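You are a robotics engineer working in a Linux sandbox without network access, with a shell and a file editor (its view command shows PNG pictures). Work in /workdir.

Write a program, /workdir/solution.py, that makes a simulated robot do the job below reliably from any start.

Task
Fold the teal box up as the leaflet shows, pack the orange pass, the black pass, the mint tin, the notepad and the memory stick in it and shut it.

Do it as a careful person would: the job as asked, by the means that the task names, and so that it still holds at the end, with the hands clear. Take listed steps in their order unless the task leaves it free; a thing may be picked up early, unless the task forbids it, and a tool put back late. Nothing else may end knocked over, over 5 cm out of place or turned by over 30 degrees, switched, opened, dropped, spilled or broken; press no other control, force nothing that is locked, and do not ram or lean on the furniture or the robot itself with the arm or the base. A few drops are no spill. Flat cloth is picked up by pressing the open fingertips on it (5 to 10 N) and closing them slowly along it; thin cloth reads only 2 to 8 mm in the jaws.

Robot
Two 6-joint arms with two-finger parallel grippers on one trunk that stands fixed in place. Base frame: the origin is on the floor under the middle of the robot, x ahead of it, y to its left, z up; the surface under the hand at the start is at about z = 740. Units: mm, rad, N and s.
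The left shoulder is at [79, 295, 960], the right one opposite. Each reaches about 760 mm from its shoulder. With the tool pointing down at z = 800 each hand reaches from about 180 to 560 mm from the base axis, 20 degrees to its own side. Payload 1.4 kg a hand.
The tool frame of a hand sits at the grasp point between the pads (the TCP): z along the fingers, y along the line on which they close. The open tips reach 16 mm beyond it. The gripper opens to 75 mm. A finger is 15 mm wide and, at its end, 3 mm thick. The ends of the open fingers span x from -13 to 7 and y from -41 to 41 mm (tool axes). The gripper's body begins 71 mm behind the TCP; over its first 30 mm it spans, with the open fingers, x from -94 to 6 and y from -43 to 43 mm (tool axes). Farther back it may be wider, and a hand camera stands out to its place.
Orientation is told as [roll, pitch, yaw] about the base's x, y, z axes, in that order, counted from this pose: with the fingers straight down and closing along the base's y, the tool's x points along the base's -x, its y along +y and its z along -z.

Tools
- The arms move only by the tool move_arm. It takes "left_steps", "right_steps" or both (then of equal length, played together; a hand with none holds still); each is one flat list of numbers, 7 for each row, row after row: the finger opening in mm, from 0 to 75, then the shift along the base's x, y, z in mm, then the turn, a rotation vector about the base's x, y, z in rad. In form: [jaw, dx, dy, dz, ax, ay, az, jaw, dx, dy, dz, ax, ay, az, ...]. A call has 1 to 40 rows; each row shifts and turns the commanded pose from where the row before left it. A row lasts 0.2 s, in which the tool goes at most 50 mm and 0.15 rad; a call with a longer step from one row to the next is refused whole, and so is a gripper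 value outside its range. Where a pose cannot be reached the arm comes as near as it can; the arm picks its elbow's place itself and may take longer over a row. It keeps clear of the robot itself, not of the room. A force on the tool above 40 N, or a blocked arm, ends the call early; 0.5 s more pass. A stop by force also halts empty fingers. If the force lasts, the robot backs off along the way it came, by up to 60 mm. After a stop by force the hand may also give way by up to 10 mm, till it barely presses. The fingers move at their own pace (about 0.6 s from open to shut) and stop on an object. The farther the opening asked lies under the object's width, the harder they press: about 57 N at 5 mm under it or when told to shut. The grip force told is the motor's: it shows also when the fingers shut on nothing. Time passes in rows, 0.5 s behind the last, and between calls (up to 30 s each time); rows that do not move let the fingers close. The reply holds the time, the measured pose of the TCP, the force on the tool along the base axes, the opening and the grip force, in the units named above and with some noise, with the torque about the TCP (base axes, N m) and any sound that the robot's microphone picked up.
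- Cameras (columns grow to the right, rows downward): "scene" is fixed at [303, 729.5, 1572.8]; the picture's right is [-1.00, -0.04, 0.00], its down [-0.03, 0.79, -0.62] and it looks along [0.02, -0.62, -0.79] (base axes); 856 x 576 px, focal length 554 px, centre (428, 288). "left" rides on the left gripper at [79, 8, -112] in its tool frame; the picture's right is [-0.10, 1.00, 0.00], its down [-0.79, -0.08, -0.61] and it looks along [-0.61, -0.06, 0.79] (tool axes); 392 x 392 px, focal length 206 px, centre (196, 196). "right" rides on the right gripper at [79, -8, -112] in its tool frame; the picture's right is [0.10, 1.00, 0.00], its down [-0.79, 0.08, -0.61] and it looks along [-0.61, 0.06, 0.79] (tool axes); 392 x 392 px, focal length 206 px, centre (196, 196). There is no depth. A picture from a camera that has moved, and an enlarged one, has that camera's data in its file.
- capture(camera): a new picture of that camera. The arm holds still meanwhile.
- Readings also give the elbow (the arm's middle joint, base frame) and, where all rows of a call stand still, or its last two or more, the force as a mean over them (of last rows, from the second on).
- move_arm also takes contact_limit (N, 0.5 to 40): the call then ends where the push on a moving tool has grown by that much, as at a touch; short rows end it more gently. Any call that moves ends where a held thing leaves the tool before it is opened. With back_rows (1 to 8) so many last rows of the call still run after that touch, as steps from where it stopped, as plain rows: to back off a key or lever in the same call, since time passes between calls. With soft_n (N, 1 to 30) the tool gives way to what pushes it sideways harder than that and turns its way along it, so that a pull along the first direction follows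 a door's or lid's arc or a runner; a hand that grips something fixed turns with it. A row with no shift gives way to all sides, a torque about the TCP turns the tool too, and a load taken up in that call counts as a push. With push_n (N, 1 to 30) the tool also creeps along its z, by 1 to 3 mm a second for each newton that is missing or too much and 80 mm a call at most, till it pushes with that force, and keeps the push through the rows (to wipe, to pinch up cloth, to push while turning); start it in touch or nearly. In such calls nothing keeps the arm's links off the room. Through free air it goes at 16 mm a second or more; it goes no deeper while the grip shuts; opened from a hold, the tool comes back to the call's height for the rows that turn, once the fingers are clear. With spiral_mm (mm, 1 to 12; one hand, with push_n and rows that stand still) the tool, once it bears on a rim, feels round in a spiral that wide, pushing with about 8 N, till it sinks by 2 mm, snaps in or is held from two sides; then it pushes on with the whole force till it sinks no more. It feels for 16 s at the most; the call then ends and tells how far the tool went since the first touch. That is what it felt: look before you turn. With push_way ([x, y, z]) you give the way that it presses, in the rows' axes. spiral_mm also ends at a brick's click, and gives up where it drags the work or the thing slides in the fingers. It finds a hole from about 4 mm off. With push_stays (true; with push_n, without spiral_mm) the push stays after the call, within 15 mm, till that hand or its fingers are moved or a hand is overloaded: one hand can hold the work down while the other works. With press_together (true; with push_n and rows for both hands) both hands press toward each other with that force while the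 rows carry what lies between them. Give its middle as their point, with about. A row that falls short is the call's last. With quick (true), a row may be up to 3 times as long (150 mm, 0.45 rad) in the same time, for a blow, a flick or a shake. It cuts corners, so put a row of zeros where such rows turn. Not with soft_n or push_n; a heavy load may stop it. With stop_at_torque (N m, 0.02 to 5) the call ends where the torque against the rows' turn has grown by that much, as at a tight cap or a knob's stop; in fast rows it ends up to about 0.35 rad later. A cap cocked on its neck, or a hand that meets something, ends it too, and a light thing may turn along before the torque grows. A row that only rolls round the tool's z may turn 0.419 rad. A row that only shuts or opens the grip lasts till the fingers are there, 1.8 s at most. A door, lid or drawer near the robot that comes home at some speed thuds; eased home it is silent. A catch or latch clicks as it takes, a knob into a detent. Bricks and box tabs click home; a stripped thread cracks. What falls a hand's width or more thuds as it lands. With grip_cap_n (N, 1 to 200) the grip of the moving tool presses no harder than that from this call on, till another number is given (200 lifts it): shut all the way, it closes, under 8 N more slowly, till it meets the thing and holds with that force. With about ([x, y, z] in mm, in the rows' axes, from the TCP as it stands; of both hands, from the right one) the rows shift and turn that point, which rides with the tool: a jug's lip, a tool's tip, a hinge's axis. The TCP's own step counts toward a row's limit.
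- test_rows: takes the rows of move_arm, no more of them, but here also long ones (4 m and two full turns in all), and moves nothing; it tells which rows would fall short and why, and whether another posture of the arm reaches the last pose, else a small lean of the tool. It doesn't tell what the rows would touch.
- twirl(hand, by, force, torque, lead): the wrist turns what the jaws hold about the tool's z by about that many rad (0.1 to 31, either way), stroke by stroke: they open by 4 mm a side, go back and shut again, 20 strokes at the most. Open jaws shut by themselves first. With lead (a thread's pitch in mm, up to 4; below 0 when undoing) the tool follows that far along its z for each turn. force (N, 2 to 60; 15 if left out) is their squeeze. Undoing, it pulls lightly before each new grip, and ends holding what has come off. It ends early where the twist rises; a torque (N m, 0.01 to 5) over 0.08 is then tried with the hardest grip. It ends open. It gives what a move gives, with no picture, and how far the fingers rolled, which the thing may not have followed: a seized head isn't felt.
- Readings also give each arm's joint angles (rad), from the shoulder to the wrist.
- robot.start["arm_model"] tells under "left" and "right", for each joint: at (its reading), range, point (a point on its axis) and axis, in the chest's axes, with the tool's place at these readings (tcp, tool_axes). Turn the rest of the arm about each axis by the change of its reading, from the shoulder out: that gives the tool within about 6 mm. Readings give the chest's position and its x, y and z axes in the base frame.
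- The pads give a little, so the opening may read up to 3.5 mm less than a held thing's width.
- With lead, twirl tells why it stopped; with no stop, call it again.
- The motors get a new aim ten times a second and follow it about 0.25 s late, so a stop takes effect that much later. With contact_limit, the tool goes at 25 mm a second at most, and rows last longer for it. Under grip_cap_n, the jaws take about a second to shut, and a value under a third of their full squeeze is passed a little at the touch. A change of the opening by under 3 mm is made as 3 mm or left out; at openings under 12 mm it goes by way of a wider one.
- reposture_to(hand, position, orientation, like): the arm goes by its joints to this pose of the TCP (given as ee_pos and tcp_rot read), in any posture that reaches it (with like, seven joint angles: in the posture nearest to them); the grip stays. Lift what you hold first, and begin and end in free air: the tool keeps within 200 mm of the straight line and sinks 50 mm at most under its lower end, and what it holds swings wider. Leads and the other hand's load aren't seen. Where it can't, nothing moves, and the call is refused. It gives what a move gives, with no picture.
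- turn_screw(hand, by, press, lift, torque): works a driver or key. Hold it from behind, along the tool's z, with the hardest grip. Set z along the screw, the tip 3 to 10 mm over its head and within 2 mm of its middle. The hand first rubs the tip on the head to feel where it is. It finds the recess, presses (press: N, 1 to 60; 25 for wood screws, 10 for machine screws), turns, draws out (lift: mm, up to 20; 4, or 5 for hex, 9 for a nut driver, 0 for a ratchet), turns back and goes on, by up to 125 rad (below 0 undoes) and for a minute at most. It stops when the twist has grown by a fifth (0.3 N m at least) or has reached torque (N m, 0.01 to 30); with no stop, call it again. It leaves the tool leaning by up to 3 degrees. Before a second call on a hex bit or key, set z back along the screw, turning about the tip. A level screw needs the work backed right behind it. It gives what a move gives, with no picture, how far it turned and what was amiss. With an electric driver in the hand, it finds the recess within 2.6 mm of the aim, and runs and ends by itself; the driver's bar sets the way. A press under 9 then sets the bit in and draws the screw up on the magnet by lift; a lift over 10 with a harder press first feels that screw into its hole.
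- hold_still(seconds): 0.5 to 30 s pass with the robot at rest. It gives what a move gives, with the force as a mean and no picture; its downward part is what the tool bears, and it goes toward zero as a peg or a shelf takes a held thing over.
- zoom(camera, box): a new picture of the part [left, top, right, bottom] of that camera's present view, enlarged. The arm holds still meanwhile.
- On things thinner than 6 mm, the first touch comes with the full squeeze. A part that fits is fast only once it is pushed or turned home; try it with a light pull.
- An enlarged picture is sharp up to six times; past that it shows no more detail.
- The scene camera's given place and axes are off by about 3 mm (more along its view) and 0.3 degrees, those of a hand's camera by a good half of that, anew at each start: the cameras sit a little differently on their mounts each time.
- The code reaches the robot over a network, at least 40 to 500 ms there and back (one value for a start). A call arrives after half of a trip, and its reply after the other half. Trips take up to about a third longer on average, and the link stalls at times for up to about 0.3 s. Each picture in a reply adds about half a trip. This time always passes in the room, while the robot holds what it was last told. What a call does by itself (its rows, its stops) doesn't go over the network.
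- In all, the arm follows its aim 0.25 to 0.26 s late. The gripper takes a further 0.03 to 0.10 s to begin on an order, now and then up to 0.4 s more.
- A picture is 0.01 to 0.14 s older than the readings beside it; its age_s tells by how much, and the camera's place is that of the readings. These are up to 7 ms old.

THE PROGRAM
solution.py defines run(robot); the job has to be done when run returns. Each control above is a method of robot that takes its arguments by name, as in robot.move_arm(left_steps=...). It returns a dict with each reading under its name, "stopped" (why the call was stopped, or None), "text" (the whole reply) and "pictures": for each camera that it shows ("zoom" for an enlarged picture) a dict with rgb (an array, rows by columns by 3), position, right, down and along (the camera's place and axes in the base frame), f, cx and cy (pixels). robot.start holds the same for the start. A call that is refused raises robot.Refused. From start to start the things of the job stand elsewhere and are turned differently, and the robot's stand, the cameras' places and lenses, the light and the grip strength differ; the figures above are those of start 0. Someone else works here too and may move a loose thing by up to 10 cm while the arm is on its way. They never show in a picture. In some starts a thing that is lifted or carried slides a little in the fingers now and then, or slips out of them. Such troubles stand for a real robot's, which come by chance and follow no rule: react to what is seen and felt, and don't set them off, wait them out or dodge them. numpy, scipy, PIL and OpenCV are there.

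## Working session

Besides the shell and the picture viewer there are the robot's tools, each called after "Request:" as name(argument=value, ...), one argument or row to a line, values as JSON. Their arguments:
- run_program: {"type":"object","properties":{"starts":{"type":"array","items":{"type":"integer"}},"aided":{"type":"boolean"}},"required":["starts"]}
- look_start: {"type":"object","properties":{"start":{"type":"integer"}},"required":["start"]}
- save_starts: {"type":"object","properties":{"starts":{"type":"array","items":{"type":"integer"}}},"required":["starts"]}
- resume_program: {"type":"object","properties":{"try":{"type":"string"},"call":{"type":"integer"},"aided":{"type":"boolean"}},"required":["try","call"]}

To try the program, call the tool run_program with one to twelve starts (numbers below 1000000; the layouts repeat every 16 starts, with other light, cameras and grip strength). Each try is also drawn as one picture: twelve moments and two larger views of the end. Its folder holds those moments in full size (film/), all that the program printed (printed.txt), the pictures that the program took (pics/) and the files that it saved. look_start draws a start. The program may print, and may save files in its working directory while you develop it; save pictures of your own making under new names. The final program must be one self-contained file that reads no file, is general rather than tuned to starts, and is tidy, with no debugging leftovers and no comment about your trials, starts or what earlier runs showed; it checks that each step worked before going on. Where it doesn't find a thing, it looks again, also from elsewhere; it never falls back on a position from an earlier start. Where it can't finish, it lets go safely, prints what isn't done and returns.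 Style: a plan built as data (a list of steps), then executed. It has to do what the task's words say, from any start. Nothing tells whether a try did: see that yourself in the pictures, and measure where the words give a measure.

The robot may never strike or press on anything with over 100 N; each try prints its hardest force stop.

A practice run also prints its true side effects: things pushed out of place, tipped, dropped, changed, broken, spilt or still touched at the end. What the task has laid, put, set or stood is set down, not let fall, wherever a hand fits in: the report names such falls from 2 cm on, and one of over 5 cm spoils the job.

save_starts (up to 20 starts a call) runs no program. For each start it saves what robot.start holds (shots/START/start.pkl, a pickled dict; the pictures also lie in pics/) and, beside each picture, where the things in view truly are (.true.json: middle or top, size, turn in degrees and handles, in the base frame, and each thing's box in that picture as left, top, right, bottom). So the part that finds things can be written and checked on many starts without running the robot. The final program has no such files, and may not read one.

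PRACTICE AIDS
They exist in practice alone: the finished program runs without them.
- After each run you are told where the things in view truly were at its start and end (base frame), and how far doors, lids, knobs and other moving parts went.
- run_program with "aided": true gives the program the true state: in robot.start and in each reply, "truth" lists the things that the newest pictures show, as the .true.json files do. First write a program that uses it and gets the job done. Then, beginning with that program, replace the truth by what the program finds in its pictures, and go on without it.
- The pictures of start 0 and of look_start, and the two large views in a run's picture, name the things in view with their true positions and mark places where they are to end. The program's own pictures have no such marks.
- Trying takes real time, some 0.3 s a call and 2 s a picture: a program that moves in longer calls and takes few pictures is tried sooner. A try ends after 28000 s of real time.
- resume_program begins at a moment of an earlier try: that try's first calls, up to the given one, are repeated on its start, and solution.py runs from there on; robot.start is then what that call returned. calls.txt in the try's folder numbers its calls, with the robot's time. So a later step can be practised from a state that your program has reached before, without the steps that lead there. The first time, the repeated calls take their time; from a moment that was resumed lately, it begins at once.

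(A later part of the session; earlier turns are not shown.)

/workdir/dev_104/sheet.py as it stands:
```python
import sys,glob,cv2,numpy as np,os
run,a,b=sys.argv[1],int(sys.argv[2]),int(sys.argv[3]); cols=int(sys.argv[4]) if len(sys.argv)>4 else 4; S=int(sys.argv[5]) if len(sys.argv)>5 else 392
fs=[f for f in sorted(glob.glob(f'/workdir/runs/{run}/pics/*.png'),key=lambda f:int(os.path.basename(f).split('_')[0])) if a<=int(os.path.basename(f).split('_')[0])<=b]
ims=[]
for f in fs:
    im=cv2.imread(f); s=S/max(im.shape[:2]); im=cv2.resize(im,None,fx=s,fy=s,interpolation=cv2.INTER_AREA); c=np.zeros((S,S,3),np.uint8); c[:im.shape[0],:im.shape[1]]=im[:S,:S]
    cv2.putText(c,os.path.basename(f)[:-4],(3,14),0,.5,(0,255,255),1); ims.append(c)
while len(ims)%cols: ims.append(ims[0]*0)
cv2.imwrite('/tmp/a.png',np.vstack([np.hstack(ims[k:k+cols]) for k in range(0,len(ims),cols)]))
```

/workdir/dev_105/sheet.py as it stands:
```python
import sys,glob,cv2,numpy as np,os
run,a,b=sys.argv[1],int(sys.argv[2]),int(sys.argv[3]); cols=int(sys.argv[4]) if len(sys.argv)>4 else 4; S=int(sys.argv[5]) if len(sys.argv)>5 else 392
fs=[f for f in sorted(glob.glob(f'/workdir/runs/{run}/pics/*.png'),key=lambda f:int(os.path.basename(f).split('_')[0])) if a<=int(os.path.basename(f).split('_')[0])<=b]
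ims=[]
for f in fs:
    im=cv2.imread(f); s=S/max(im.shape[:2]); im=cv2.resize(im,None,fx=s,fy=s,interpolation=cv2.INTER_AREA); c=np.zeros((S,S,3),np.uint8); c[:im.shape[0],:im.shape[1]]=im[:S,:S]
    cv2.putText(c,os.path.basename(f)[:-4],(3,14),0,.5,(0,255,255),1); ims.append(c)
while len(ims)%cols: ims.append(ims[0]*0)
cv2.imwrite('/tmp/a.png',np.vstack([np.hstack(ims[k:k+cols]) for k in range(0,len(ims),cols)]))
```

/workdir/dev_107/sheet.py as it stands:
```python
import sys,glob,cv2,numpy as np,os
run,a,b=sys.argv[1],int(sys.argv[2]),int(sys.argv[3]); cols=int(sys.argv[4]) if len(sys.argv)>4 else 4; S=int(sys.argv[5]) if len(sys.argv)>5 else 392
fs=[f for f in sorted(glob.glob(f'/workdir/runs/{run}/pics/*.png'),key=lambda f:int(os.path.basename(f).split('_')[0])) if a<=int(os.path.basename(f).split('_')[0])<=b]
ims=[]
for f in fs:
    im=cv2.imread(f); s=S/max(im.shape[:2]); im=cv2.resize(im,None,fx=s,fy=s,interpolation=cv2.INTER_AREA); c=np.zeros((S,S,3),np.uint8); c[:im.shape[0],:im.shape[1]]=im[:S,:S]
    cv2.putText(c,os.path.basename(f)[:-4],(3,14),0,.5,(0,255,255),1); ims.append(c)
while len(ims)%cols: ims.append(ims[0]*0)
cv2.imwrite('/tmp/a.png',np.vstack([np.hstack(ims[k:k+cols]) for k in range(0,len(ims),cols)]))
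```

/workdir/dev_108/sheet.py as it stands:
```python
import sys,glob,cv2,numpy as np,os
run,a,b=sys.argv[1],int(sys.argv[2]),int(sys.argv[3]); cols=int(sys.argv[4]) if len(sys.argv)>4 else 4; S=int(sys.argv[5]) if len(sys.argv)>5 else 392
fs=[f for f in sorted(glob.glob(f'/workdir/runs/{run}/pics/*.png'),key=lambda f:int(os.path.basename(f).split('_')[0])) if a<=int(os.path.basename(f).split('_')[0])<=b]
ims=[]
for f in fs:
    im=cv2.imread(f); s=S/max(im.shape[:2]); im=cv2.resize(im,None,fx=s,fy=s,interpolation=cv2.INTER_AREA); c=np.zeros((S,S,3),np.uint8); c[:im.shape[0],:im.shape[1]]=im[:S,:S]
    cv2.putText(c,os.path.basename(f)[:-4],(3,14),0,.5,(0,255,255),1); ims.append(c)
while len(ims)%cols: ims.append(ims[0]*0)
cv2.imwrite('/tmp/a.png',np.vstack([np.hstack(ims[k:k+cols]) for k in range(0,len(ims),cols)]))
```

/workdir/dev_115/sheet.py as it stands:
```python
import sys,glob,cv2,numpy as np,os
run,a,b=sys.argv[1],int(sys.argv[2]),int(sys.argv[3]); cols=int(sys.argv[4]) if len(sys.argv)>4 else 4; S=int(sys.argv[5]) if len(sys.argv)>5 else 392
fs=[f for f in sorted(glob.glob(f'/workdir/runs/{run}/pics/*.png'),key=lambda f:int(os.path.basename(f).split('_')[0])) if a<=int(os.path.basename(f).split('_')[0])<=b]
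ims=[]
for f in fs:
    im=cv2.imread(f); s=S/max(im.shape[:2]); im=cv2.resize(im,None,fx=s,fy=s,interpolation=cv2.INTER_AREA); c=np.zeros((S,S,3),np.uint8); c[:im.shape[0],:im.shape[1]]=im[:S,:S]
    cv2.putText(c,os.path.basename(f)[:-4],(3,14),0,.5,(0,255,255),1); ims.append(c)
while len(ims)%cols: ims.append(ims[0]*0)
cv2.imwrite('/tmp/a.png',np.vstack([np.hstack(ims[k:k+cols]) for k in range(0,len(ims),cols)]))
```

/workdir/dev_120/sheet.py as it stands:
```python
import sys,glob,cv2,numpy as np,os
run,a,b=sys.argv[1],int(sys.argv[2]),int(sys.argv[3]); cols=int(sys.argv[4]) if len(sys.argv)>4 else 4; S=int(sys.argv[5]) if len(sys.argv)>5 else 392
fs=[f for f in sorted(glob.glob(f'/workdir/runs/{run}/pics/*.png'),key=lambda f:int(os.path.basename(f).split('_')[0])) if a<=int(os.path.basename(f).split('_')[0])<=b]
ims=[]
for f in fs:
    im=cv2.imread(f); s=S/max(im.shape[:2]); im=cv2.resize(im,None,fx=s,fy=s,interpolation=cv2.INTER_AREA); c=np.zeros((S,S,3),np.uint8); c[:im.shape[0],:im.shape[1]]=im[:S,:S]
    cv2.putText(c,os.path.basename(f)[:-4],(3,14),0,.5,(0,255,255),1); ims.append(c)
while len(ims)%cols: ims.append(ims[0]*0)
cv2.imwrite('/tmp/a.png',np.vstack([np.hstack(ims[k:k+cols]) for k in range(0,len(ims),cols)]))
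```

Request:
run_program(
  starts=[272,273,274,275,276,277,278,279,280,281,282,283],
)

```text
start 272: the program ran to its end; ended at 1715 s after 730 calls; force stops 0; side effects: none; picture: runs/120_start272/film.png
truly, at the start (base frame, mm): teal box middle [365.0, -128.0, 741.0], turned -2.0 degrees; orange pass middle [271.0, -389.0, 748.0], turned -129.0 degrees; teal box inside top [365.0, -126.0, 743.0], turned -2.0 degrees; black pass middle [449.0, -418.0, 748.0], turned 164.0 degrees; mint tin middle [298.0, 353.0, 749.0], turned -4.0 degrees; notepad middle [403.0, 476.0, 749.0], turned -64.0 degrees; memory stick middle [384.0, 349.0, 749.0], turned 103.0 degrees; teal box lid flap middle [379.0, 212.0, 741.0], turned to 0.0 degrees (shut 90.0, open 0.0); teal box lid middle [374.0, 104.0, 741.0], turned to 0.0 degrees (shut 90.0, open 0.0); teal box left lid wing middle [252.0, 112.0, 741.0], turned to 0.0 degrees (shut 90.0, open 0.0); teal box right lid wing middle [497.0, 102.0, 741.0], turned to 0.0 degrees (shut 90.0, open 0.0); teal box left side middle [232.0, -122.0, 741.0], turned to 0.0 degrees (shut 90.0, open 0.0); teal box back wall middle [370.0, -9.0, 741.0], turned to -0.0 degrees (shut 90.0, open 0.0); teal box left front ear middle [227.0, -239.0, 741.0], turned to -0.0 degrees (shut 90.0, open 0.0); teal box front wall middle [360.0, -246.0, 741.0], turned to -0.0 degrees (shut 90.0, open 0.0); teal box left back ear middle [237.0, -5.0, 741.0], turned to 0.0 degrees (shut 90.0, open 0.0)
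truly, at the end (base frame, mm): green lanyard head middle [300.0, -789.0, 795.0], turned -90.0 degrees; teal box wall top middle [358.0, -148.0, 795.0], turned to 90.1 degrees (shut 90.0, open 0.0); teal box front wall middle [358.0, -151.0, 768.0], turned to 89.5 degrees (shut 90.0, open 0.0); teal box inner wall middle [358.0, -144.0, 768.0], turned to 89.1 degrees (shut 90.0, open 0.0); teal box lid flap middle [358.0, -139.0, 768.0], turned to 86.5 degrees (shut 90.0, open 0.0); pass sleeve middle [200.0, -861.0, 784.0], turned -90.0 degrees
truly, parts that move: teal box lid flap turns from 90 (shut) to 0 (open) degrees: 0 at the start, 0 to 132 on the way, 86.5 at the end; teal box lid turns from 90 (shut) to 0 (open) degrees: 0 at the start, -1.7 to 93.4 on the way, 93.3 at the end; teal box left lid wing turns from 90 (shut) to 0 (open) degrees: 0 at the start, 0 to 158.3 on the way, 90.5 at the end; teal box right lid wing turns from 90 (shut) to 0 (open) degrees: 0 at the start, 0 to 154.7 on the way, 92.1 at the end; teal box left side turns from 90 (shut) to 0 (open) degrees: 0 at the start, 0 to 159.7 on the way, 90.5 at the end; teal box back wall turns from 90 (shut) to 0 (open) degrees: -0 at the start, -0.1 to 88.2 on the way, 88.2 at the end; teal box left front ear turns from 90 (shut) to 0 (open) degrees: -0 at the start, -74 to 137.1 on the way, 89.6 at the end; teal box front wall turns from 90 (shut) to 0 (open) degrees: -0 at the start, -0.1 to 90.6 on the way, 89.5 at the end

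start 273: the program ran to its end; ended at 1489 s after 748 calls; force stops 0; side effects: none; picture: runs/120_start273/film.png
truly, at the start (base frame, mm): teal box middle [402.0, -4.0, 741.0], turned -7.0 degrees; orange pass middle [357.0, -342.0, 748.0], turned 148.0 degrees; teal box inside top [402.0, -2.0, 743.0], turned -7.0 degrees; black pass middle [553.0, -266.0, 748.0], turned 24.0 degrees; mint tin middle [296.0, 429.0, 749.0], turned -62.0 degrees; notepad middle [418.0, 425.0, 749.0], turned 90.0 degrees; memory stick middle [639.0, 374.0, 749.0], turned -112.0 degrees; teal box left side middle [270.0, 13.0, 741.0], turned to 0.0 degrees (shut 90.0, open 0.0); teal box left front ear middle [255.0, -103.0, 741.0], turned to -0.0 degrees (shut 90.0, open 0.0); teal box left back ear middle [285.0, 130.0, 741.0], turned to 0.0 degrees (shut 90.0, open 0.0); teal box left lid wing middle [310.0, 245.0, 741.0], turned to 0.0 degrees (shut 90.0, open 0.0); teal box front wall middle [387.0, -121.0, 741.0], turned to -0.0 degrees (shut 90.0, open 0.0); teal box wall top middle [383.0, -151.0, 741.0], turned to -0.0 degrees (shut 90.0, open 0.0); teal box back wall middle [417.0, 113.0, 741.0], turned to -0.0 degrees (shut 90.0, open 0.0); teal box inner wall middle [379.0, -180.0, 741.0], turned to -0.0 degrees (shut 90.0, open 0.0); teal box lid middle [432.0, 225.0, 741.0], turned to 0.0 degrees (shut 90.0, open 0.0)
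truly, at the end (base frame, mm): teal box middle [400.0, -44.0, 741.0], turned -2.0 degrees; green lanyard head middle [300.0, -689.0, 795.0], turned -90.0 degrees; pass sleeve middle [200.0, -761.0, 784.0], turned -90.0 degrees; long lanyard rest middle [291.0, -765.0, 765.0], turned -90.0 degrees; teal box wall top middle [397.0, -133.0, 795.0], turned to 90.1 degrees (shut 90.0, open 0.0); teal box front wall middle [397.0, -136.0, 768.0], turned to 89.5 degrees (shut 90.0, open 0.0); teal box lid flap middle [398.0, -124.0, 782.0], turned to 89.8 degrees (shut 90.0, open 0.0); teal box inner wall middle [397.0, -129.0, 768.0], turned to 89.1 degrees (shut 90.0, open 0.0)
truly, parts that move: teal box left side turns from 90 (shut) to 0 (open) degrees: 0 at the start, 0 to 152.3 on the way, 90.2 at the end; teal box left front ear turns from 90 (shut) to 0 (open) degrees: -0 at the start, -41.9 to 137 on the way, 89.6 at the end; teal box left back ear turns from 90 (shut) to 0 (open) degrees: 0 at the start, -50.3 to 155 on the way, 92 at the end; teal box left lid wing turns from 90 (shut) to 0 (open) degrees: 0 at the start, 0 to 157.7 on the way, 90.6 at the end; teal box front wall turns from 90 (shut) to 0 (open) degrees: -0 at the start, -0.1 to 90.6 on the way, 89.5 at the end; teal box wall top turns from 90 (shut) to 0 (open) degrees: -0 at the start, -0 to 104 on the way, 90.1 at the end; teal box back wall turns from 90 (shut) to 0 (open) degrees: -0 at the start, -0.1 to 89.1 on the way, 89.1 at the end; teal box inner wall turns from 90 (shut) to 0 (open) degrees: -0 at the start, -4.6 to 110 on the way, 89.1 at the end

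start 274: the program ran to its end; ended at 1354 s after 678 calls; force stops 0; side effects: none; picture: runs/120_start274/film.png
truly, at the start (base frame, mm): teal box middle [419.0, -103.0, 741.0], turned -3.0 degrees; orange pass middle [321.0, -409.0, 748.0], turned 29.0 degrees; teal box inside top [419.0, -102.0, 743.0], turned -3.0 degrees; black pass middle [567.0, -400.0, 748.0], turned 39.0 degrees; mint tin middle [531.0, 318.0, 749.0], turned 171.0 degrees; notepad middle [352.0, 313.0, 749.0], turned 52.0 degrees; memory stick middle [613.0, 414.0, 749.0], turned 155.0 degrees; green lanyard head middle [350.0, -789.0, 795.0], turned -90.0 degrees; teal box inner wall middle [410.0, -281.0, 741.0], turned to -0.0 degrees (shut 90.0, open 0.0); teal box wall top middle [411.0, -251.0, 741.0], turned to -0.0 degrees (shut 90.0, open 0.0); teal box lid flap middle [436.0, 236.0, 741.0], turned to 0.0 degrees (shut 90.0, open 0.0); teal box left front ear middle [280.0, -214.0, 741.0], turned to -0.0 degrees (shut 90.0, open 0.0); teal box front wall middle [413.0, -222.0, 741.0], turned to -0.0 degrees (shut 90.0, open 0.0); long lanyard rest middle [341.0, -865.0, 765.0], turned -90.0 degrees; teal box left lid wing middle [308.0, 137.0, 741.0], turned to 0.0 degrees (shut 90.0, open 0.0); teal box right front ear middle [545.0, -228.0, 741.0], turned to -0.0 degrees (shut 90.0, open 0.0)
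truly, at the end (base frame, mm): teal box middle [388.0, -63.0, 741.0], turned 5.0 degrees; green lanyard head middle [350.0, -789.0, 795.0], turned -90.0 degrees; teal box wall top middle [395.0, -151.0, 795.0], turned to 90.4 degrees (shut 90.0, open 0.0); teal box front wall middle [396.0, -155.0, 768.0], turned to 89.5 degrees (shut 90.0, open 0.0); teal box inner wall middle [395.0, -147.0, 768.0], turned to 88.9 degrees (shut 90.0, open 0.0); teal box lid flap middle [395.0, -143.0, 768.0], turned to 86.1 degrees (shut 90.0, open 0.0)
truly, parts that move: teal box inner wall turns from 90 (shut) to 0 (open) degrees: -0 at the start, -2.9 to 110 on the way, 88.9 at the end; teal box wall top turns from 90 (shut) to 0 (open) degrees: -0 at the start, -0 to 98.2 on the way, 90.4 at the end; teal box lid flap turns from 90 (shut) to 0 (open) degrees: 0 at the start, 0 to 132.6 on the way, 86.1 at the end; teal box left front ear turns from 90 (shut) to 0 (open) degrees: -0 at the start, -72 to 142.6 on the way, 89.6 at the end; teal box front wall turns from 90 (shut) to 0 (open) degrees: -0 at the start, -0.1 to 90.5 on the way, 89.5 at the end; teal box left lid wing turns from 90 (shut) to 0 (open) degrees: 0 at the start, 0 to 156.7 on the way, 91.1 at the end; teal box right front ear turns from 90 (shut) to 0 (open) degrees: -0 at the start, -77.5 to 143.7 on the way, 89.6 at the end; teal box left side turns from 90 (shut) to 0 (open) degrees: 0 at the start, 0 to 160.1 on the way, 90.6 at the end

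start 275: the program ran to its end; ended at 1617 s after 752 calls; force stops 0; side effects: none; picture: runs/120_start275/film.png
truly, at the start (base frame, mm): teal box middle [374.0, -178.0, 741.0], turned 15.0 degrees; orange pass middle [288.0, -488.0, 748.0], turned 118.0 degrees; teal box inside top [374.0, -176.0, 743.0], turned 15.0 degrees; black pass middle [593.0, -508.0, 748.0], turned 126.0 degrees; mint tin middle [272.0, 257.0, 749.0], turned 60.0 degrees; notepad middle [374.0, 344.0, 749.0], turned 155.0 degrees; memory stick middle [613.0, 230.0, 749.0], turned 9.0 degrees; teal box left side middle [245.0, -211.0, 741.0], turned to 0.0 degrees (shut 90.0, open 0.0); teal box front wall middle [404.0, -292.0, 741.0], turned to -0.0 degrees (shut 90.0, open 0.0); teal box left front ear middle [275.0, -325.0, 741.0], turned to -0.0 degrees (shut 90.0, open 0.0); teal box wall top middle [412.0, -321.0, 741.0], turned to -0.0 degrees (shut 90.0, open 0.0); teal box back wall middle [344.0, -63.0, 741.0], turned to -0.0 degrees (shut 90.0, open 0.0); teal box inner wall middle [419.0, -349.0, 741.0], turned to -0.0 degrees (shut 90.0, open 0.0); teal box left back ear middle [216.0, -98.0, 741.0], turned to 0.0 degrees (shut 90.0, open 0.0); teal box right side middle [503.0, -144.0, 741.0], turned to 0.0 degrees (shut 90.0, open 0.0); teal box right front ear middle [533.0, -257.0, 741.0], turned to -0.0 degrees (shut 90.0, open 0.0)
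truly, at the end (base frame, mm): teal box middle [385.0, -65.0, 741.0], turned -1.0 degrees; teal box left front ear middle [306.0, -152.0, 768.0], turned to 89.6 degrees (shut 90.0, open 0.0); teal box wall top middle [383.0, -154.0, 794.0], turned to 90.5 degrees (shut 90.0, open 0.0); teal box front wall middle [383.0, -157.0, 768.0], turned to 89.5 degrees (shut 90.0, open 0.0); teal box inner wall middle [383.0, -150.0, 768.0], turned to 88.7 degrees (shut 90.0, open 0.0); teal box lid flap middle [383.0, -145.0, 767.0], turned to 86.0 degrees (shut 90.0, open 0.0); green lanyard head middle [300.0, -839.0, 795.0], turned -90.0 degrees
truly, parts that move: teal box left side turns from 90 (shut) to 0 (open) degrees: 0 at the start, 0 to 159.9 on the way, 90.5 at the end; teal box front wall turns from 90 (shut) to 0 (open) degrees: -0 at the start, -0.1 to 90.6 on the way, 89.5 at the end; teal box left front ear turns from 90 (shut) to 0 (open) degrees: -0 at the start, -72 to 137.8 on the way, 89.6 at the end; teal box wall top turns from 90 (shut) to 0 (open) degrees: -0 at the start, -0 to 100.3 on the way, 90.5 at the end; teal box back wall turns from 90 (shut) to 0 (open) degrees: -0 at the start, -0.1 to 37.5 on the way, 37.5 at the end; teal box inner wall turns from 90 (shut) to 0 (open) degrees: -0 at the start, -0.1 to 110.3 on the way, 88.7 at the end; teal box left back ear turns from 90 (shut) to 0 (open) degrees: 0 at the start, -75.1 to 156.8 on the way, 92.9 at the end; teal box right side turns from 90 (shut) to 0 (open) degrees: 0 at the start, 0 to 159.6 on the way, 90.5 at the end

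start 276: the program ran to its end; ended at 2031 s after 944 calls; force stops 0; side effects: none; picture: runs/120_start276/film.png
truly, at the start (base frame, mm): teal box middle [522.0, -85.0, 741.0], turned 32.0 degrees; orange pass middle [418.0, -334.0, 748.0], turned 51.0 degrees; teal box inside top [521.0, -84.0, 743.0], turned 32.0 degrees; black pass middle [631.0, -383.0, 748.0], turned 0.0 degrees; mint tin middle [536.0, 287.0, 749.0], turned -44.0 degrees; notepad middle [651.0, 494.0, 749.0], turned -43.0 degrees; memory stick middle [446.0, 491.0, 749.0], turned 15.0 degrees; teal box lid flap middle [344.0, 204.0, 741.0], turned to 0.0 degrees (shut 90.0, open 0.0); teal box lid middle [401.0, 112.0, 741.0], turned to -0.0 degrees (shut 90.0, open 0.0); teal box right lid wing middle [503.0, 179.0, 741.0], turned to 0.0 degrees (shut 90.0, open 0.0); teal box left lid wing middle [294.0, 51.0, 741.0], turned to 0.0 degrees (shut 90.0, open 0.0); teal box back wall middle [460.0, 16.0, 741.0], turned to -0.0 degrees (shut 90.0, open 0.0); teal box right back ear middle [574.0, 85.0, 741.0], turned to 0.0 degrees (shut 90.0, open 0.0); teal box left back ear middle [347.0, -55.0, 741.0], turned to 0.0 degrees (shut 90.0, open 0.0); teal box left front ear middle [470.0, -255.0, 741.0], turned to -0.0 degrees (shut 90.0, open 0.0); teal box left side middle [408.0, -155.0, 741.0], turned to 0.0 degrees (shut 90.0, open 0.0)
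truly, at the end (base frame, mm): teal box middle [498.0, -30.0, 741.0], turned -5.0 degrees; green lanyard head middle [450.0, -739.0, 795.0], turned -90.0 degrees; pass sleeve middle [350.0, -811.0, 784.0], turned -90.0 degrees
truly, parts that move: teal box lid flap turns from 90 (shut) to 0 (open) degrees: 0 at the start, 0 to 134.7 on the way, 85.5 at the end; teal box lid turns from 90 (shut) to 0 (open) degrees: -0 at the start, -1.6 to 94.3 on the way, 94.3 at the end; teal box right lid wing turns from 90 (shut) to 0 (open) degrees: 0 at the start, 0 to 163.9 on the way, 98 at the end; teal box left lid wing turns from 90 (shut) to 0 (open) degrees: 0 at the start, 0 to 153.1 on the way, 90.6 at the end; teal box back wall turns from 90 (shut) to 0 (open) degrees: -0 at the start, -0.1 to 87.9 on the way, 87.9 at the end; teal box right back ear turns from 90 (shut) to 0 (open) degrees: 0 at the start, -75.7 to 171 on the way, 91.7 at the end; teal box left back ear turns from 90 (shut) to 0 (open) degrees: 0 at the start, -78.1 to 148.8 on the way, 89.5 at the end; teal box left front ear turns from 90 (shut) to 0 (open) degrees: -0 at the start, -78.1 to 139.1 on the way, 89.6 at the end

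start 277: the program ran to its end; ended at 1377 s after 708 calls; force stops 0; side effects: none; picture: runs/120_start277/film.png
truly, at the start (base frame, mm): teal box middle [357.0, -60.0, 741.0], turned 4.0 degrees; orange pass middle [246.0, -398.0, 748.0], turned 159.0 degrees; teal box inside top [357.0, -59.0, 743.0], turned 4.0 degrees; black pass middle [498.0, -349.0, 748.0], turned 16.0 degrees; mint tin middle [267.0, 475.0, 749.0], turned -72.0 degrees; notepad middle [470.0, 320.0, 749.0], turned 128.0 degrees; memory stick middle [345.0, 509.0, 749.0], turned 81.0 degrees; teal box left side middle [224.0, -69.0, 741.0], turned to 0.0 degrees (shut 90.0, open 0.0); teal box front wall middle [365.0, -178.0, 741.0], turned to -0.0 degrees (shut 90.0, open 0.0); teal box lid flap middle [336.0, 279.0, 741.0], turned to 0.0 degrees (shut 90.0, open 0.0); teal box lid middle [343.0, 170.0, 741.0], turned to 0.0 degrees (shut 90.0, open 0.0); teal box left front ear middle [232.0, -186.0, 741.0], turned to -0.0 degrees (shut 90.0, open 0.0); teal box wall top middle [367.0, -208.0, 741.0], turned to -0.0 degrees (shut 90.0, open 0.0); teal box left lid wing middle [220.0, 166.0, 741.0], turned to 0.0 degrees (shut 90.0, open 0.0); teal box inner wall middle [369.0, -238.0, 741.0], turned to -0.0 degrees (shut 90.0, open 0.0); teal box back wall middle [350.0, 58.0, 741.0], turned to -0.0 degrees (shut 90.0, open 0.0)
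truly, at the end (base frame, mm): green lanyard head middle [250.0, -739.0, 795.0], turned -90.0 degrees; teal box wall top middle [346.0, -154.0, 794.0], turned to 90.9 degrees (shut 90.0, open 0.0); teal box front wall middle [345.0, -157.0, 768.0], turned to 89.5 degrees (shut 90.0, open 0.0); teal box inner wall middle [346.0, -150.0, 768.0], turned to 88.3 degrees (shut 90.0, open 0.0); teal box lid flap middle [347.0, -146.0, 770.0], turned to 87.0 degrees (shut 90.0, open 0.0); pass sleeve middle [150.0, -811.0, 784.0], turned -90.0 degrees; long lanyard rest middle [241.0, -815.0, 765.0], turned -90.0 degrees
truly, parts that move: teal box left side turns from 90 (shut) to 0 (open) degrees: 0 at the start, 0 to 159.6 on the way, 90.4 at the end; teal box front wall turns from 90 (shut) to 0 (open) degrees: -0 at the start, -0.1 to 90.6 on the way, 89.5 at the end; teal box lid flap turns from 90 (shut) to 0 (open) degrees: 0 at the start, 0 to 133.1 on the way, 87 at the end; teal box lid turns from 90 (shut) to 0 (open) degrees: 0 at the start, -1.6 to 92.8 on the way, 92.8 at the end; teal box left front ear turns from 90 (shut) to 0 (open) degrees: -0 at the start, -73.9 to 137.6 on the way, 89.6 at the end; teal box wall top turns from 90 (shut) to 0 (open) degrees: -0 at the start, -0 to 107.6 on the way, 90.9 at the end; teal box left lid wing turns from 90 (shut) to 0 (open) degrees: 0 at the start, 0 to 159 on the way, 91 at the end; teal box inner wall turns from 90 (shut) to 0 (open) degrees: -0 at the start, -0 to 110.1 on the way, 88.3 at the end

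start 278: the program ran to its end; ended at 1757 s after 923 calls; force stops 1, the hardest at 40 N; side effects: none; picture: runs/120_start278/film.png
truly, at the start (base frame, mm): teal box middle [509.0, 59.0, 741.0], turned 13.0 degrees; orange pass middle [446.0, -266.0, 748.0], turned 48.0 degrees; teal box inside top [508.0, 60.0, 743.0], turned 13.0 degrees; black pass middle [682.0, -235.0, 748.0], turned -95.0 degrees; mint tin middle [541.0, 587.0, 749.0], turned -12.0 degrees; notepad middle [449.0, 536.0, 749.0], turned -7.0 degrees; memory stick middle [704.0, 374.0, 749.0], turned 113.0 degrees; teal box left side middle [379.0, 28.0, 741.0], turned to 0.0 degrees (shut 90.0, open 0.0); teal box left front ear middle [406.0, -86.0, 741.0], turned to -0.0 degrees (shut 90.0, open 0.0); teal box left back ear middle [352.0, 143.0, 741.0], turned to 0.0 degrees (shut 90.0, open 0.0); teal box lid flap middle [431.0, 389.0, 741.0], turned to 0.0 degrees (shut 90.0, open 0.0); teal box front wall middle [535.0, -57.0, 741.0], turned to -0.0 degrees (shut 90.0, open 0.0); teal box wall top middle [542.0, -86.0, 741.0], turned to -0.0 degrees (shut 90.0, open 0.0); teal box left lid wing middle [336.0, 259.0, 741.0], turned to 0.0 degrees (shut 90.0, open 0.0); teal box inner wall middle [549.0, -114.0, 741.0], turned to -0.0 degrees (shut 90.0, open 0.0); teal box back wall middle [482.0, 174.0, 741.0], turned to -0.0 degrees (shut 90.0, open 0.0)
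truly, at the end (base frame, mm): teal box middle [508.0, -15.0, 741.0], turned -22.0 degrees; green lanyard head middle [450.0, -689.0, 795.0], turned -90.0 degrees; pass sleeve middle [350.0, -761.0, 784.0], turned -90.0 degrees; long lanyard rest middle [441.0, -765.0, 765.0], turned -90.0 degrees
truly, parts that move: teal box left side turns from 90 (shut) to 0 (open) degrees: 0 at the start, 0 to 159.8 on the way, 90.5 at the end; teal box left front ear turns from 90 (shut) to 0 (open) degrees: -0 at the start, -74.9 to 133.8 on the way, 89.6 at the end; teal box left back ear turns from 90 (shut) to 0 (open) degrees: 0 at the start, -74.2 to 159.4 on the way, 94.6 at the end; teal box lid flap turns from 90 (shut) to 0 (open) degrees: 0 at the start, 0 to 135.5 on the way, 85.4 at the end; teal box front wall turns from 90 (shut) to 0 (open) degrees: -0 at the start, -0.1 to 90.6 on the way, 89.5 at the end; teal box wall top turns from 90 (shut) to 0 (open) degrees: -0 at the start, -0 to 98.3 on the way, 90.2 at the end; teal box left lid wing turns from 90 (shut) to 0 (open) degrees: 0 at the start, 0 to 164.1 on the way, 90.8 at the end; teal box inner wall turns from 90 (shut) to 0 (open) degrees: -0 at the start, -1.4 to 110.6 on the way, 89.1 at the end

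start 279: the program ran to its end; ended at 1563 s after 790 calls; force stops 0; side effects: none; picture: runs/120_start279/film.png
truly, at the start (base frame, mm): teal box middle [475.0, -81.0, 741.0], turned -1.0 degrees; orange pass middle [337.0, -441.0, 748.0], turned 43.0 degrees; teal box inside top [475.0, -80.0, 743.0], turned -1.0 degrees; black pass middle [495.0, -419.0, 748.0], turned 125.0 degrees; mint tin middle [306.0, 386.0, 749.0], turned -19.0 degrees; notepad middle [485.0, 536.0, 749.0], turned 55.0 degrees; memory stick middle [650.0, 455.0, 749.0], turned 15.0 degrees; teal box left lid wing middle [357.0, 156.0, 741.0], turned to 0.0 degrees (shut 90.0, open 0.0); teal box left side middle [342.0, -79.0, 741.0], turned to 0.0 degrees (shut 90.0, open 0.0); teal box left front ear middle [340.0, -196.0, 741.0], turned to -0.0 degrees (shut 90.0, open 0.0); teal box lid flap middle [482.0, 258.0, 741.0], turned to 0.0 degrees (shut 90.0, open 0.0); teal box lid middle [480.0, 150.0, 741.0], turned to 0.0 degrees (shut 90.0, open 0.0); teal box left back ear middle [344.0, 39.0, 741.0], turned to 0.0 degrees (shut 90.0, open 0.0); teal box back wall middle [477.0, 37.0, 741.0], turned to -0.0 degrees (shut 90.0, open 0.0); teal box front wall middle [473.0, -200.0, 741.0], turned to -0.0 degrees (shut 90.0, open 0.0); teal box wall top middle [472.0, -229.0, 741.0], turned to -0.0 degrees (shut 90.0, open 0.0)
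truly, at the end (base frame, mm): green lanyard head middle [350.0, -739.0, 795.0], turned -90.0 degrees; pass sleeve middle [250.0, -811.0, 784.0], turned -90.0 degrees; teal box wall top middle [403.0, -153.0, 795.0], turned to 89.3 degrees (shut 90.0, open 0.0); teal box front wall middle [403.0, -156.0, 768.0], turned to 89.5 degrees (shut 90.0, open 0.0); teal box inner wall middle [404.0, -149.0, 769.0], turned to 89.9 degrees (shut 90.0, open 0.0); teal box lid flap middle [405.0, -144.0, 766.0], turned to 85.4 degrees (shut 90.0, open 0.0); long lanyard rest middle [341.0, -815.0, 765.0], turned -90.0 degrees
truly, parts that move: teal box left lid wing turns from 90 (shut) to 0 (open) degrees: 0 at the start, 0 to 159 on the way, 90.9 at the end; teal box left side turns from 90 (shut) to 0 (open) degrees: 0 at the start, 0 to 158.8 on the way, 90.4 at the end; teal box left front ear turns from 90 (shut) to 0 (open) degrees: -0 at the start, -71.9 to 138 on the way, 89.6 at the end; teal box lid flap turns from 90 (shut) to 0 (open) degrees: 0 at the start, 0 to 137.1 on the way, 85.4 at the end; teal box lid turns from 90 (shut) to 0 (open) degrees: 0 at the start, -1.6 to 94.4 on the way, 94.4 at the end; teal box left back ear turns from 90 (shut) to 0 (open) degrees: 0 at the start, -71.8 to 154.4 on the way, 91.3 at the end; teal box back wall turns from 90 (shut) to 0 (open) degrees: -0 at the start, -0.1 to 88 on the way, 87.8 at the end; teal box front wall turns from 90 (shut) to 0 (open) degrees: -0 at the start, -0.1 to 90.6 on the way, 89.5 at the end

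start 280: the program ran to its end; ended at 1389 s after 670 calls; force stops 0; side effects: none; picture: runs/120_start280/film.png
truly, at the start (base frame, mm): teal box middle [386.0, -141.0, 741.0], turned -8.0 degrees; orange pass middle [384.0, -517.0, 748.0], turned -167.0 degrees; teal box inside top [386.0, -140.0, 743.0], turned -8.0 degrees; black pass middle [596.0, -453.0, 748.0], turned 81.0 degrees; mint tin middle [267.0, 304.0, 749.0], turned 138.0 degrees; notepad middle [480.0, 345.0, 749.0], turned -95.0 degrees; memory stick middle [617.0, 251.0, 749.0], turned -170.0 degrees; teal box left lid wing middle [297.0, 108.0, 741.0], turned to 0.0 degrees (shut 90.0, open 0.0); teal box lid middle [418.0, 88.0, 741.0], turned to 0.0 degrees (shut 90.0, open 0.0); teal box left back ear middle [271.0, -6.0, 741.0], turned to 0.0 degrees (shut 90.0, open 0.0); teal box left side middle [254.0, -122.0, 741.0], turned to 0.0 degrees (shut 90.0, open 0.0); teal box back wall middle [402.0, -24.0, 741.0], turned to -0.0 degrees (shut 90.0, open 0.0); teal box lid flap middle [434.0, 195.0, 741.0], turned to 0.0 degrees (shut 90.0, open 0.0); teal box left front ear middle [237.0, -239.0, 741.0], turned to -0.0 degrees (shut 90.0, open 0.0); teal box front wall middle [369.0, -258.0, 741.0], turned to -0.0 degrees (shut 90.0, open 0.0); teal box wall top middle [364.0, -288.0, 741.0], turned to -0.0 degrees (shut 90.0, open 0.0)
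truly, at the end (base frame, mm): teal box middle [364.0, -69.0, 741.0], turned -7.0 degrees; teal box wall top middle [352.0, -156.0, 794.0], turned to 92.0 degrees (shut 90.0, open 0.0); teal box front wall middle [352.0, -160.0, 768.0], turned to 89.5 degrees (shut 90.0, open 0.0); teal box inner wall middle [353.0, -153.0, 768.0], turned to 87.2 degrees (shut 90.0, open 0.0); teal box lid flap middle [353.0, -148.0, 771.0], turned to 87.1 degrees (shut 90.0, open 0.0); green lanyard head middle [300.0, -839.0, 795.0], turned -90.0 degrees
truly, parts that move: teal box left lid wing turns from 90 (shut) to 0 (open) degrees: 0 at the start, 0 to 161.3 on the way, 91 at the end; teal box lid turns from 90 (shut) to 0 (open) degrees: 0 at the start, -1.6 to 92.8 on the way, 92.7 at the end; teal box left back ear turns from 90 (shut) to 0 (open) degrees: 0 at the start, -78.9 to 155.5 on the way, 91.4 at the end; teal box left side turns from 90 (shut) to 0 (open) degrees: 0 at the start, 0 to 161.3 on the way, 90.6 at the end; teal box back wall turns from 90 (shut) to 0 (open) degrees: -0 at the start, -0.1 to 89.4 on the way, 87.8 at the end; teal box lid flap turns from 90 (shut) to 0 (open) degrees: 0 at the start, 0 to 127.5 on the way, 87.1 at the end; teal box left front ear turns from 90 (shut) to 0 (open) degrees: -0 at the start, -78.9 to 144.8 on the way, 89.6 at the end; teal box front wall turns from 90 (shut) to 0 (open) degrees: -0 at the start, -0.1 to 90.5 on the way, 89.5 at the end

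start 281: the program ran to its end; ended at 1571 s after 805 calls; force stops 0; side effects: none; picture: runs/120_start281/film.png
truly, at the start (base frame, mm): teal box middle [445.0, -4.0, 741.0], turned -12.0 degrees; orange pass middle [350.0, -358.0, 748.0], turned -114.0 degrees; teal box inside top [445.0, -2.0, 743.0], turned -12.0 degrees; black pass middle [497.0, -427.0, 748.0], turned 24.0 degrees; mint tin middle [320.0, 384.0, 749.0], turned 46.0 degrees; notepad middle [396.0, 506.0, 749.0], turned 95.0 degrees; memory stick middle [506.0, 429.0, 749.0], turned 133.0 degrees; teal box left front ear middle [290.0, -92.0, 741.0], turned to -0.0 degrees (shut 90.0, open 0.0); teal box left back ear middle [338.0, 138.0, 741.0], turned to 0.0 degrees (shut 90.0, open 0.0); teal box left side middle [314.0, 23.0, 741.0], turned to 0.0 degrees (shut 90.0, open 0.0); teal box left lid wing middle [373.0, 251.0, 741.0], turned to 0.0 degrees (shut 90.0, open 0.0); teal box front wall middle [420.0, -120.0, 741.0], turned to -0.0 degrees (shut 90.0, open 0.0); teal box wall top middle [414.0, -149.0, 741.0], turned to -0.0 degrees (shut 90.0, open 0.0); teal box inner wall middle [408.0, -178.0, 741.0], turned to -0.0 degrees (shut 90.0, open 0.0); teal box back wall middle [469.0, 112.0, 741.0], turned to -0.0 degrees (shut 90.0, open 0.0); teal box lid middle [492.0, 222.0, 741.0], turned to 0.0 degrees (shut 90.0, open 0.0)
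truly, at the end (base frame, mm): teal box middle [428.0, -46.0, 741.0], turned -16.0 degrees; green lanyard head middle [350.0, -739.0, 795.0], turned -90.0 degrees; teal box wall top middle [404.0, -131.0, 795.0], turned to 90.5 degrees (shut 90.0, open 0.0); teal box front wall middle [403.0, -134.0, 768.0], turned to 89.5 degrees (shut 90.0, open 0.0); teal box inner wall middle [405.0, -127.0, 768.0], turned to 88.7 degrees (shut 90.0, open 0.0); teal box lid flap middle [406.0, -123.0, 766.0], turned to 85.4 degrees (shut 90.0, open 0.0); long lanyard rest middle [341.0, -815.0, 765.0], turned -90.0 degrees
truly, parts that move: teal box left front ear turns from 90 (shut) to 0 (open) degrees: -0 at the start, -77.1 to 142.4 on the way, 89.6 at the end; teal box left back ear turns from 90 (shut) to 0 (open) degrees: 0 at the start, -77.1 to 160.3 on the way, 91.4 at the end; teal box left side turns from 90 (shut) to 0 (open) degrees: 0 at the start, 0 to 160.5 on the way, 90.6 at the end; teal box left lid wing turns from 90 (shut) to 0 (open) degrees: 0 at the start, 0 to 165.5 on the way, 91 at the end; teal box front wall turns from 90 (shut) to 0 (open) degrees: -0 at the start, -0.1 to 90.5 on the way, 89.5 at the end; teal box wall top turns from 90 (shut) to 0 (open) degrees: -0 at the start, -0 to 97.9 on the way, 90.5 at the end; teal box inner wall turns from 90 (shut) to 0 (open) degrees: -0 at the start, -1.4 to 107.6 on the way, 88.7 at the end; teal box back wall turns from 90 (shut) to 0 (open) degrees: -0 at the start, -0.1 to 89.6 on the way, 87.8 at the end

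start 282: the program ran to its end; ended at 1622 s after 753 calls; force stops 0; side effects: none; picture: runs/120_start282/film.png
truly, at the start (base frame, mm): teal box middle [425.0, 141.0, 741.0], turned 143.0 degrees; orange pass middle [414.0, -241.0, 748.0], turned -172.0 degrees; teal box inside top [424.0, 139.0, 743.0], turned 143.0 degrees; black pass middle [616.0, -221.0, 748.0], turned -101.0 degrees; mint tin middle [332.0, 510.0, 749.0], turned -69.0 degrees; notepad middle [540.0, 431.0, 749.0], turned -12.0 degrees; memory stick middle [427.0, 521.0, 749.0], turned 106.0 degrees; teal box lid middle [285.0, -43.0, 741.0], turned to -0.0 degrees (shut 90.0, open 0.0); teal box lid flap middle [219.0, -129.0, 741.0], turned to 0.0 degrees (shut 90.0, open 0.0); teal box right lid wing middle [185.0, 29.0, 741.0], turned to 0.0 degrees (shut 90.0, open 0.0); teal box back wall middle [354.0, 47.0, 741.0], turned to -0.0 degrees (shut 90.0, open 0.0); teal box left lid wing middle [381.0, -120.0, 741.0], turned to 0.0 degrees (shut 90.0, open 0.0); teal box right back ear middle [248.0, 128.0, 741.0], turned to 0.0 degrees (shut 90.0, open 0.0); teal box left back ear middle [460.0, -33.0, 741.0], turned to 0.0 degrees (shut 90.0, open 0.0); teal box right front ear middle [391.0, 315.0, 741.0], turned to 0.0 degrees (shut 90.0, open 0.0); teal box right side middle [319.0, 222.0, 741.0], turned to 0.0 degrees (shut 90.0, open 0.0)
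truly, at the end (base frame, mm): teal box middle [369.0, 69.0, 741.0], turned 179.0 degrees; green lanyard head middle [350.0, -689.0, 795.0], turned -90.0 degrees; pass sleeve middle [250.0, -761.0, 784.0], turned -90.0 degrees; long lanyard rest middle [341.0, -765.0, 765.0], turned -90.0 degrees; pass sleeve middle [250.0, -833.0, 784.0], turned -90.0 degrees
truly, parts that move: teal box lid turns from 90 (shut) to 0 (open) degrees: -0 at the start, -1.7 to 94 on the way, 94 at the end; teal box lid flap turns from 90 (shut) to 0 (open) degrees: 0 at the start, 0 to 132.1 on the way, 85.8 at the end; teal box right lid wing turns from 90 (shut) to 0 (open) degrees: 0 at the start, 0 to 164.7 on the way, 91.3 at the end; teal box back wall turns from 90 (shut) to 0 (open) degrees: -0 at the start, -0.1 to 87.8 on the way, 87.8 at the end; teal box left lid wing turns from 90 (shut) to 0 (open) degrees: 0 at the start, 0 to 157.6 on the way, 93.7 at the end; teal box right back ear turns from 90 (shut) to 0 (open) degrees: 0 at the start, -74.7 to 153.2 on the way, 91 at the end; teal box left back ear turns from 90 (shut) to 0 (open) degrees: 0 at the start, -71.9 to 172 on the way, 91.1 at the end; teal box right front ear turns from 90 (shut) to 0 (open) degrees: 0 at the start, -73.3 to 138.9 on the way, 89.6 at the end

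start 283: the program ran to its end; ended at 1489 s after 714 calls; force stops 0; side effects: none; picture: runs/120_start283/film.png
truly, at the start (base frame, mm): teal box middle [326.0, -21.0, 741.0], turned 3.0 degrees; orange pass middle [248.0, -390.0, 748.0], turned -22.0 degrees; teal box inside top [326.0, -19.0, 743.0], turned 3.0 degrees; black pass middle [375.0, -315.0, 748.0], turned -23.0 degrees; mint tin middle [506.0, 480.0, 749.0], turned 124.0 degrees; notepad middle [488.0, 349.0, 749.0], turned 118.0 degrees; memory stick middle [324.0, 481.0, 749.0], turned 124.0 degrees; teal box lid middle [316.0, 210.0, 741.0], turned to 0.0 degrees (shut 90.0, open 0.0); teal box front wall middle [331.0, -139.0, 741.0], turned to -0.0 degrees (shut 90.0, open 0.0); teal box lid flap middle [311.0, 319.0, 741.0], turned to 0.0 degrees (shut 90.0, open 0.0); teal box wall top middle [332.0, -169.0, 741.0], turned to -0.0 degrees (shut 90.0, open 0.0); teal box inner wall middle [334.0, -198.0, 741.0], turned to -0.0 degrees (shut 90.0, open 0.0); teal box right lid wing middle [438.0, 219.0, 741.0], turned to 0.0 degrees (shut 90.0, open 0.0); teal box left lid wing middle [193.0, 209.0, 741.0], turned to 0.0 degrees (shut 90.0, open 0.0); teal box left side middle [193.0, -26.0, 741.0], turned to 0.0 degrees (shut 90.0, open 0.0); teal box right side middle [459.0, -15.0, 741.0], turned to 0.0 degrees (shut 90.0, open 0.0)
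truly, at the end (base frame, mm): green lanyard head middle [250.0, -689.0, 795.0], turned -90.0 degrees; long lanyard rest middle [241.0, -765.0, 765.0], turned -90.0 degrees; teal box wall top middle [405.0, -104.0, 795.0], turned to 89.9 degrees (shut 90.0, open 0.0)
truly, parts that move: teal box lid turns from 90 (shut) to 0 (open) degrees: 0 at the start, -1.7 to 94 on the way, 93.8 at the end; teal box front wall turns from 90 (shut) to 0 (open) degrees: -0 at the start, -0.1 to 90.5 on the way, 89.5 at the end; teal box lid flap turns from 90 (shut) to 0 (open) degrees: 0 at the start, 0 to 131 on the way, 86 at the end; teal box wall top turns from 90 (shut) to 0 (open) degrees: -0 at the start, -0 to 98.3 on the way, 89.9 at the end; teal box inner wall turns from 90 (shut) to 0 (open) degrees: -0 at the start, -1.6 to 110.4 on the way, 89.3 at the end; teal box right lid wing turns from 90 (shut) to 0 (open) degrees: 0 at the start, 0 to 159.1 on the way, 94.5 at the end; teal box left lid wing turns from 90 (shut) to 0 (open) degrees: 0 at the start, 0 to 158.6 on the way, 91 at the end; teal box left side turns from 90 (shut) to 0 (open) degrees: 0 at the start, 0 to 151.7 on the way, 90.3 at the end
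```

```bash
cd /workdir/dev; tail -22 ../runs/120_start273/calls.txt | tr '\n' ';'; ls ../runs/120_start273/pics/*.png | tail -9; n=$(ls ../runs/120_start273/pics/*.png | tail -8 | head -1 | xargs basename | cut -d_ -f1); python3 sheet.py 120_start273 $n 2000 4 390
```

```text
727 1433.0 s move_arm;728 1434.4 s move_arm;729 1442.9 s move_arm;730 1443.0 s capture;731 1443.2 s capture;732 1443.3 s zoom;733 1446.5 s move_arm;734 1448.0 s move_arm;735 1449.6 s move_arm;736 1451.5 s move_arm;737 1453.1 s move_arm;738 1454.7 s move_arm;739 1457.4 s move_arm;740 1461.2 s move_arm;741 1473.8 s hold_still;742 1475.2 s move_arm;743 1482.7 s move_arm;744 1482.8 s capture;745 1483.0 s capture;746 1483.1 s zoom;747 1486.2 s move_arm;748 1489.2 s move_arm;../runs/120_start273/pics/786_left.png
../runs/120_start273/pics/787_right.png
../runs/120_start273/pics/788_zoom.png
../runs/120_start273/pics/792_left.png
../runs/120_start273/pics/793_right.png
../runs/120_start273/pics/794_zoom.png
../runs/120_start273/pics/807_left.png
../runs/120_start273/pics/808_right.png
../runs/120_start273/pics/809_zoom.png
```

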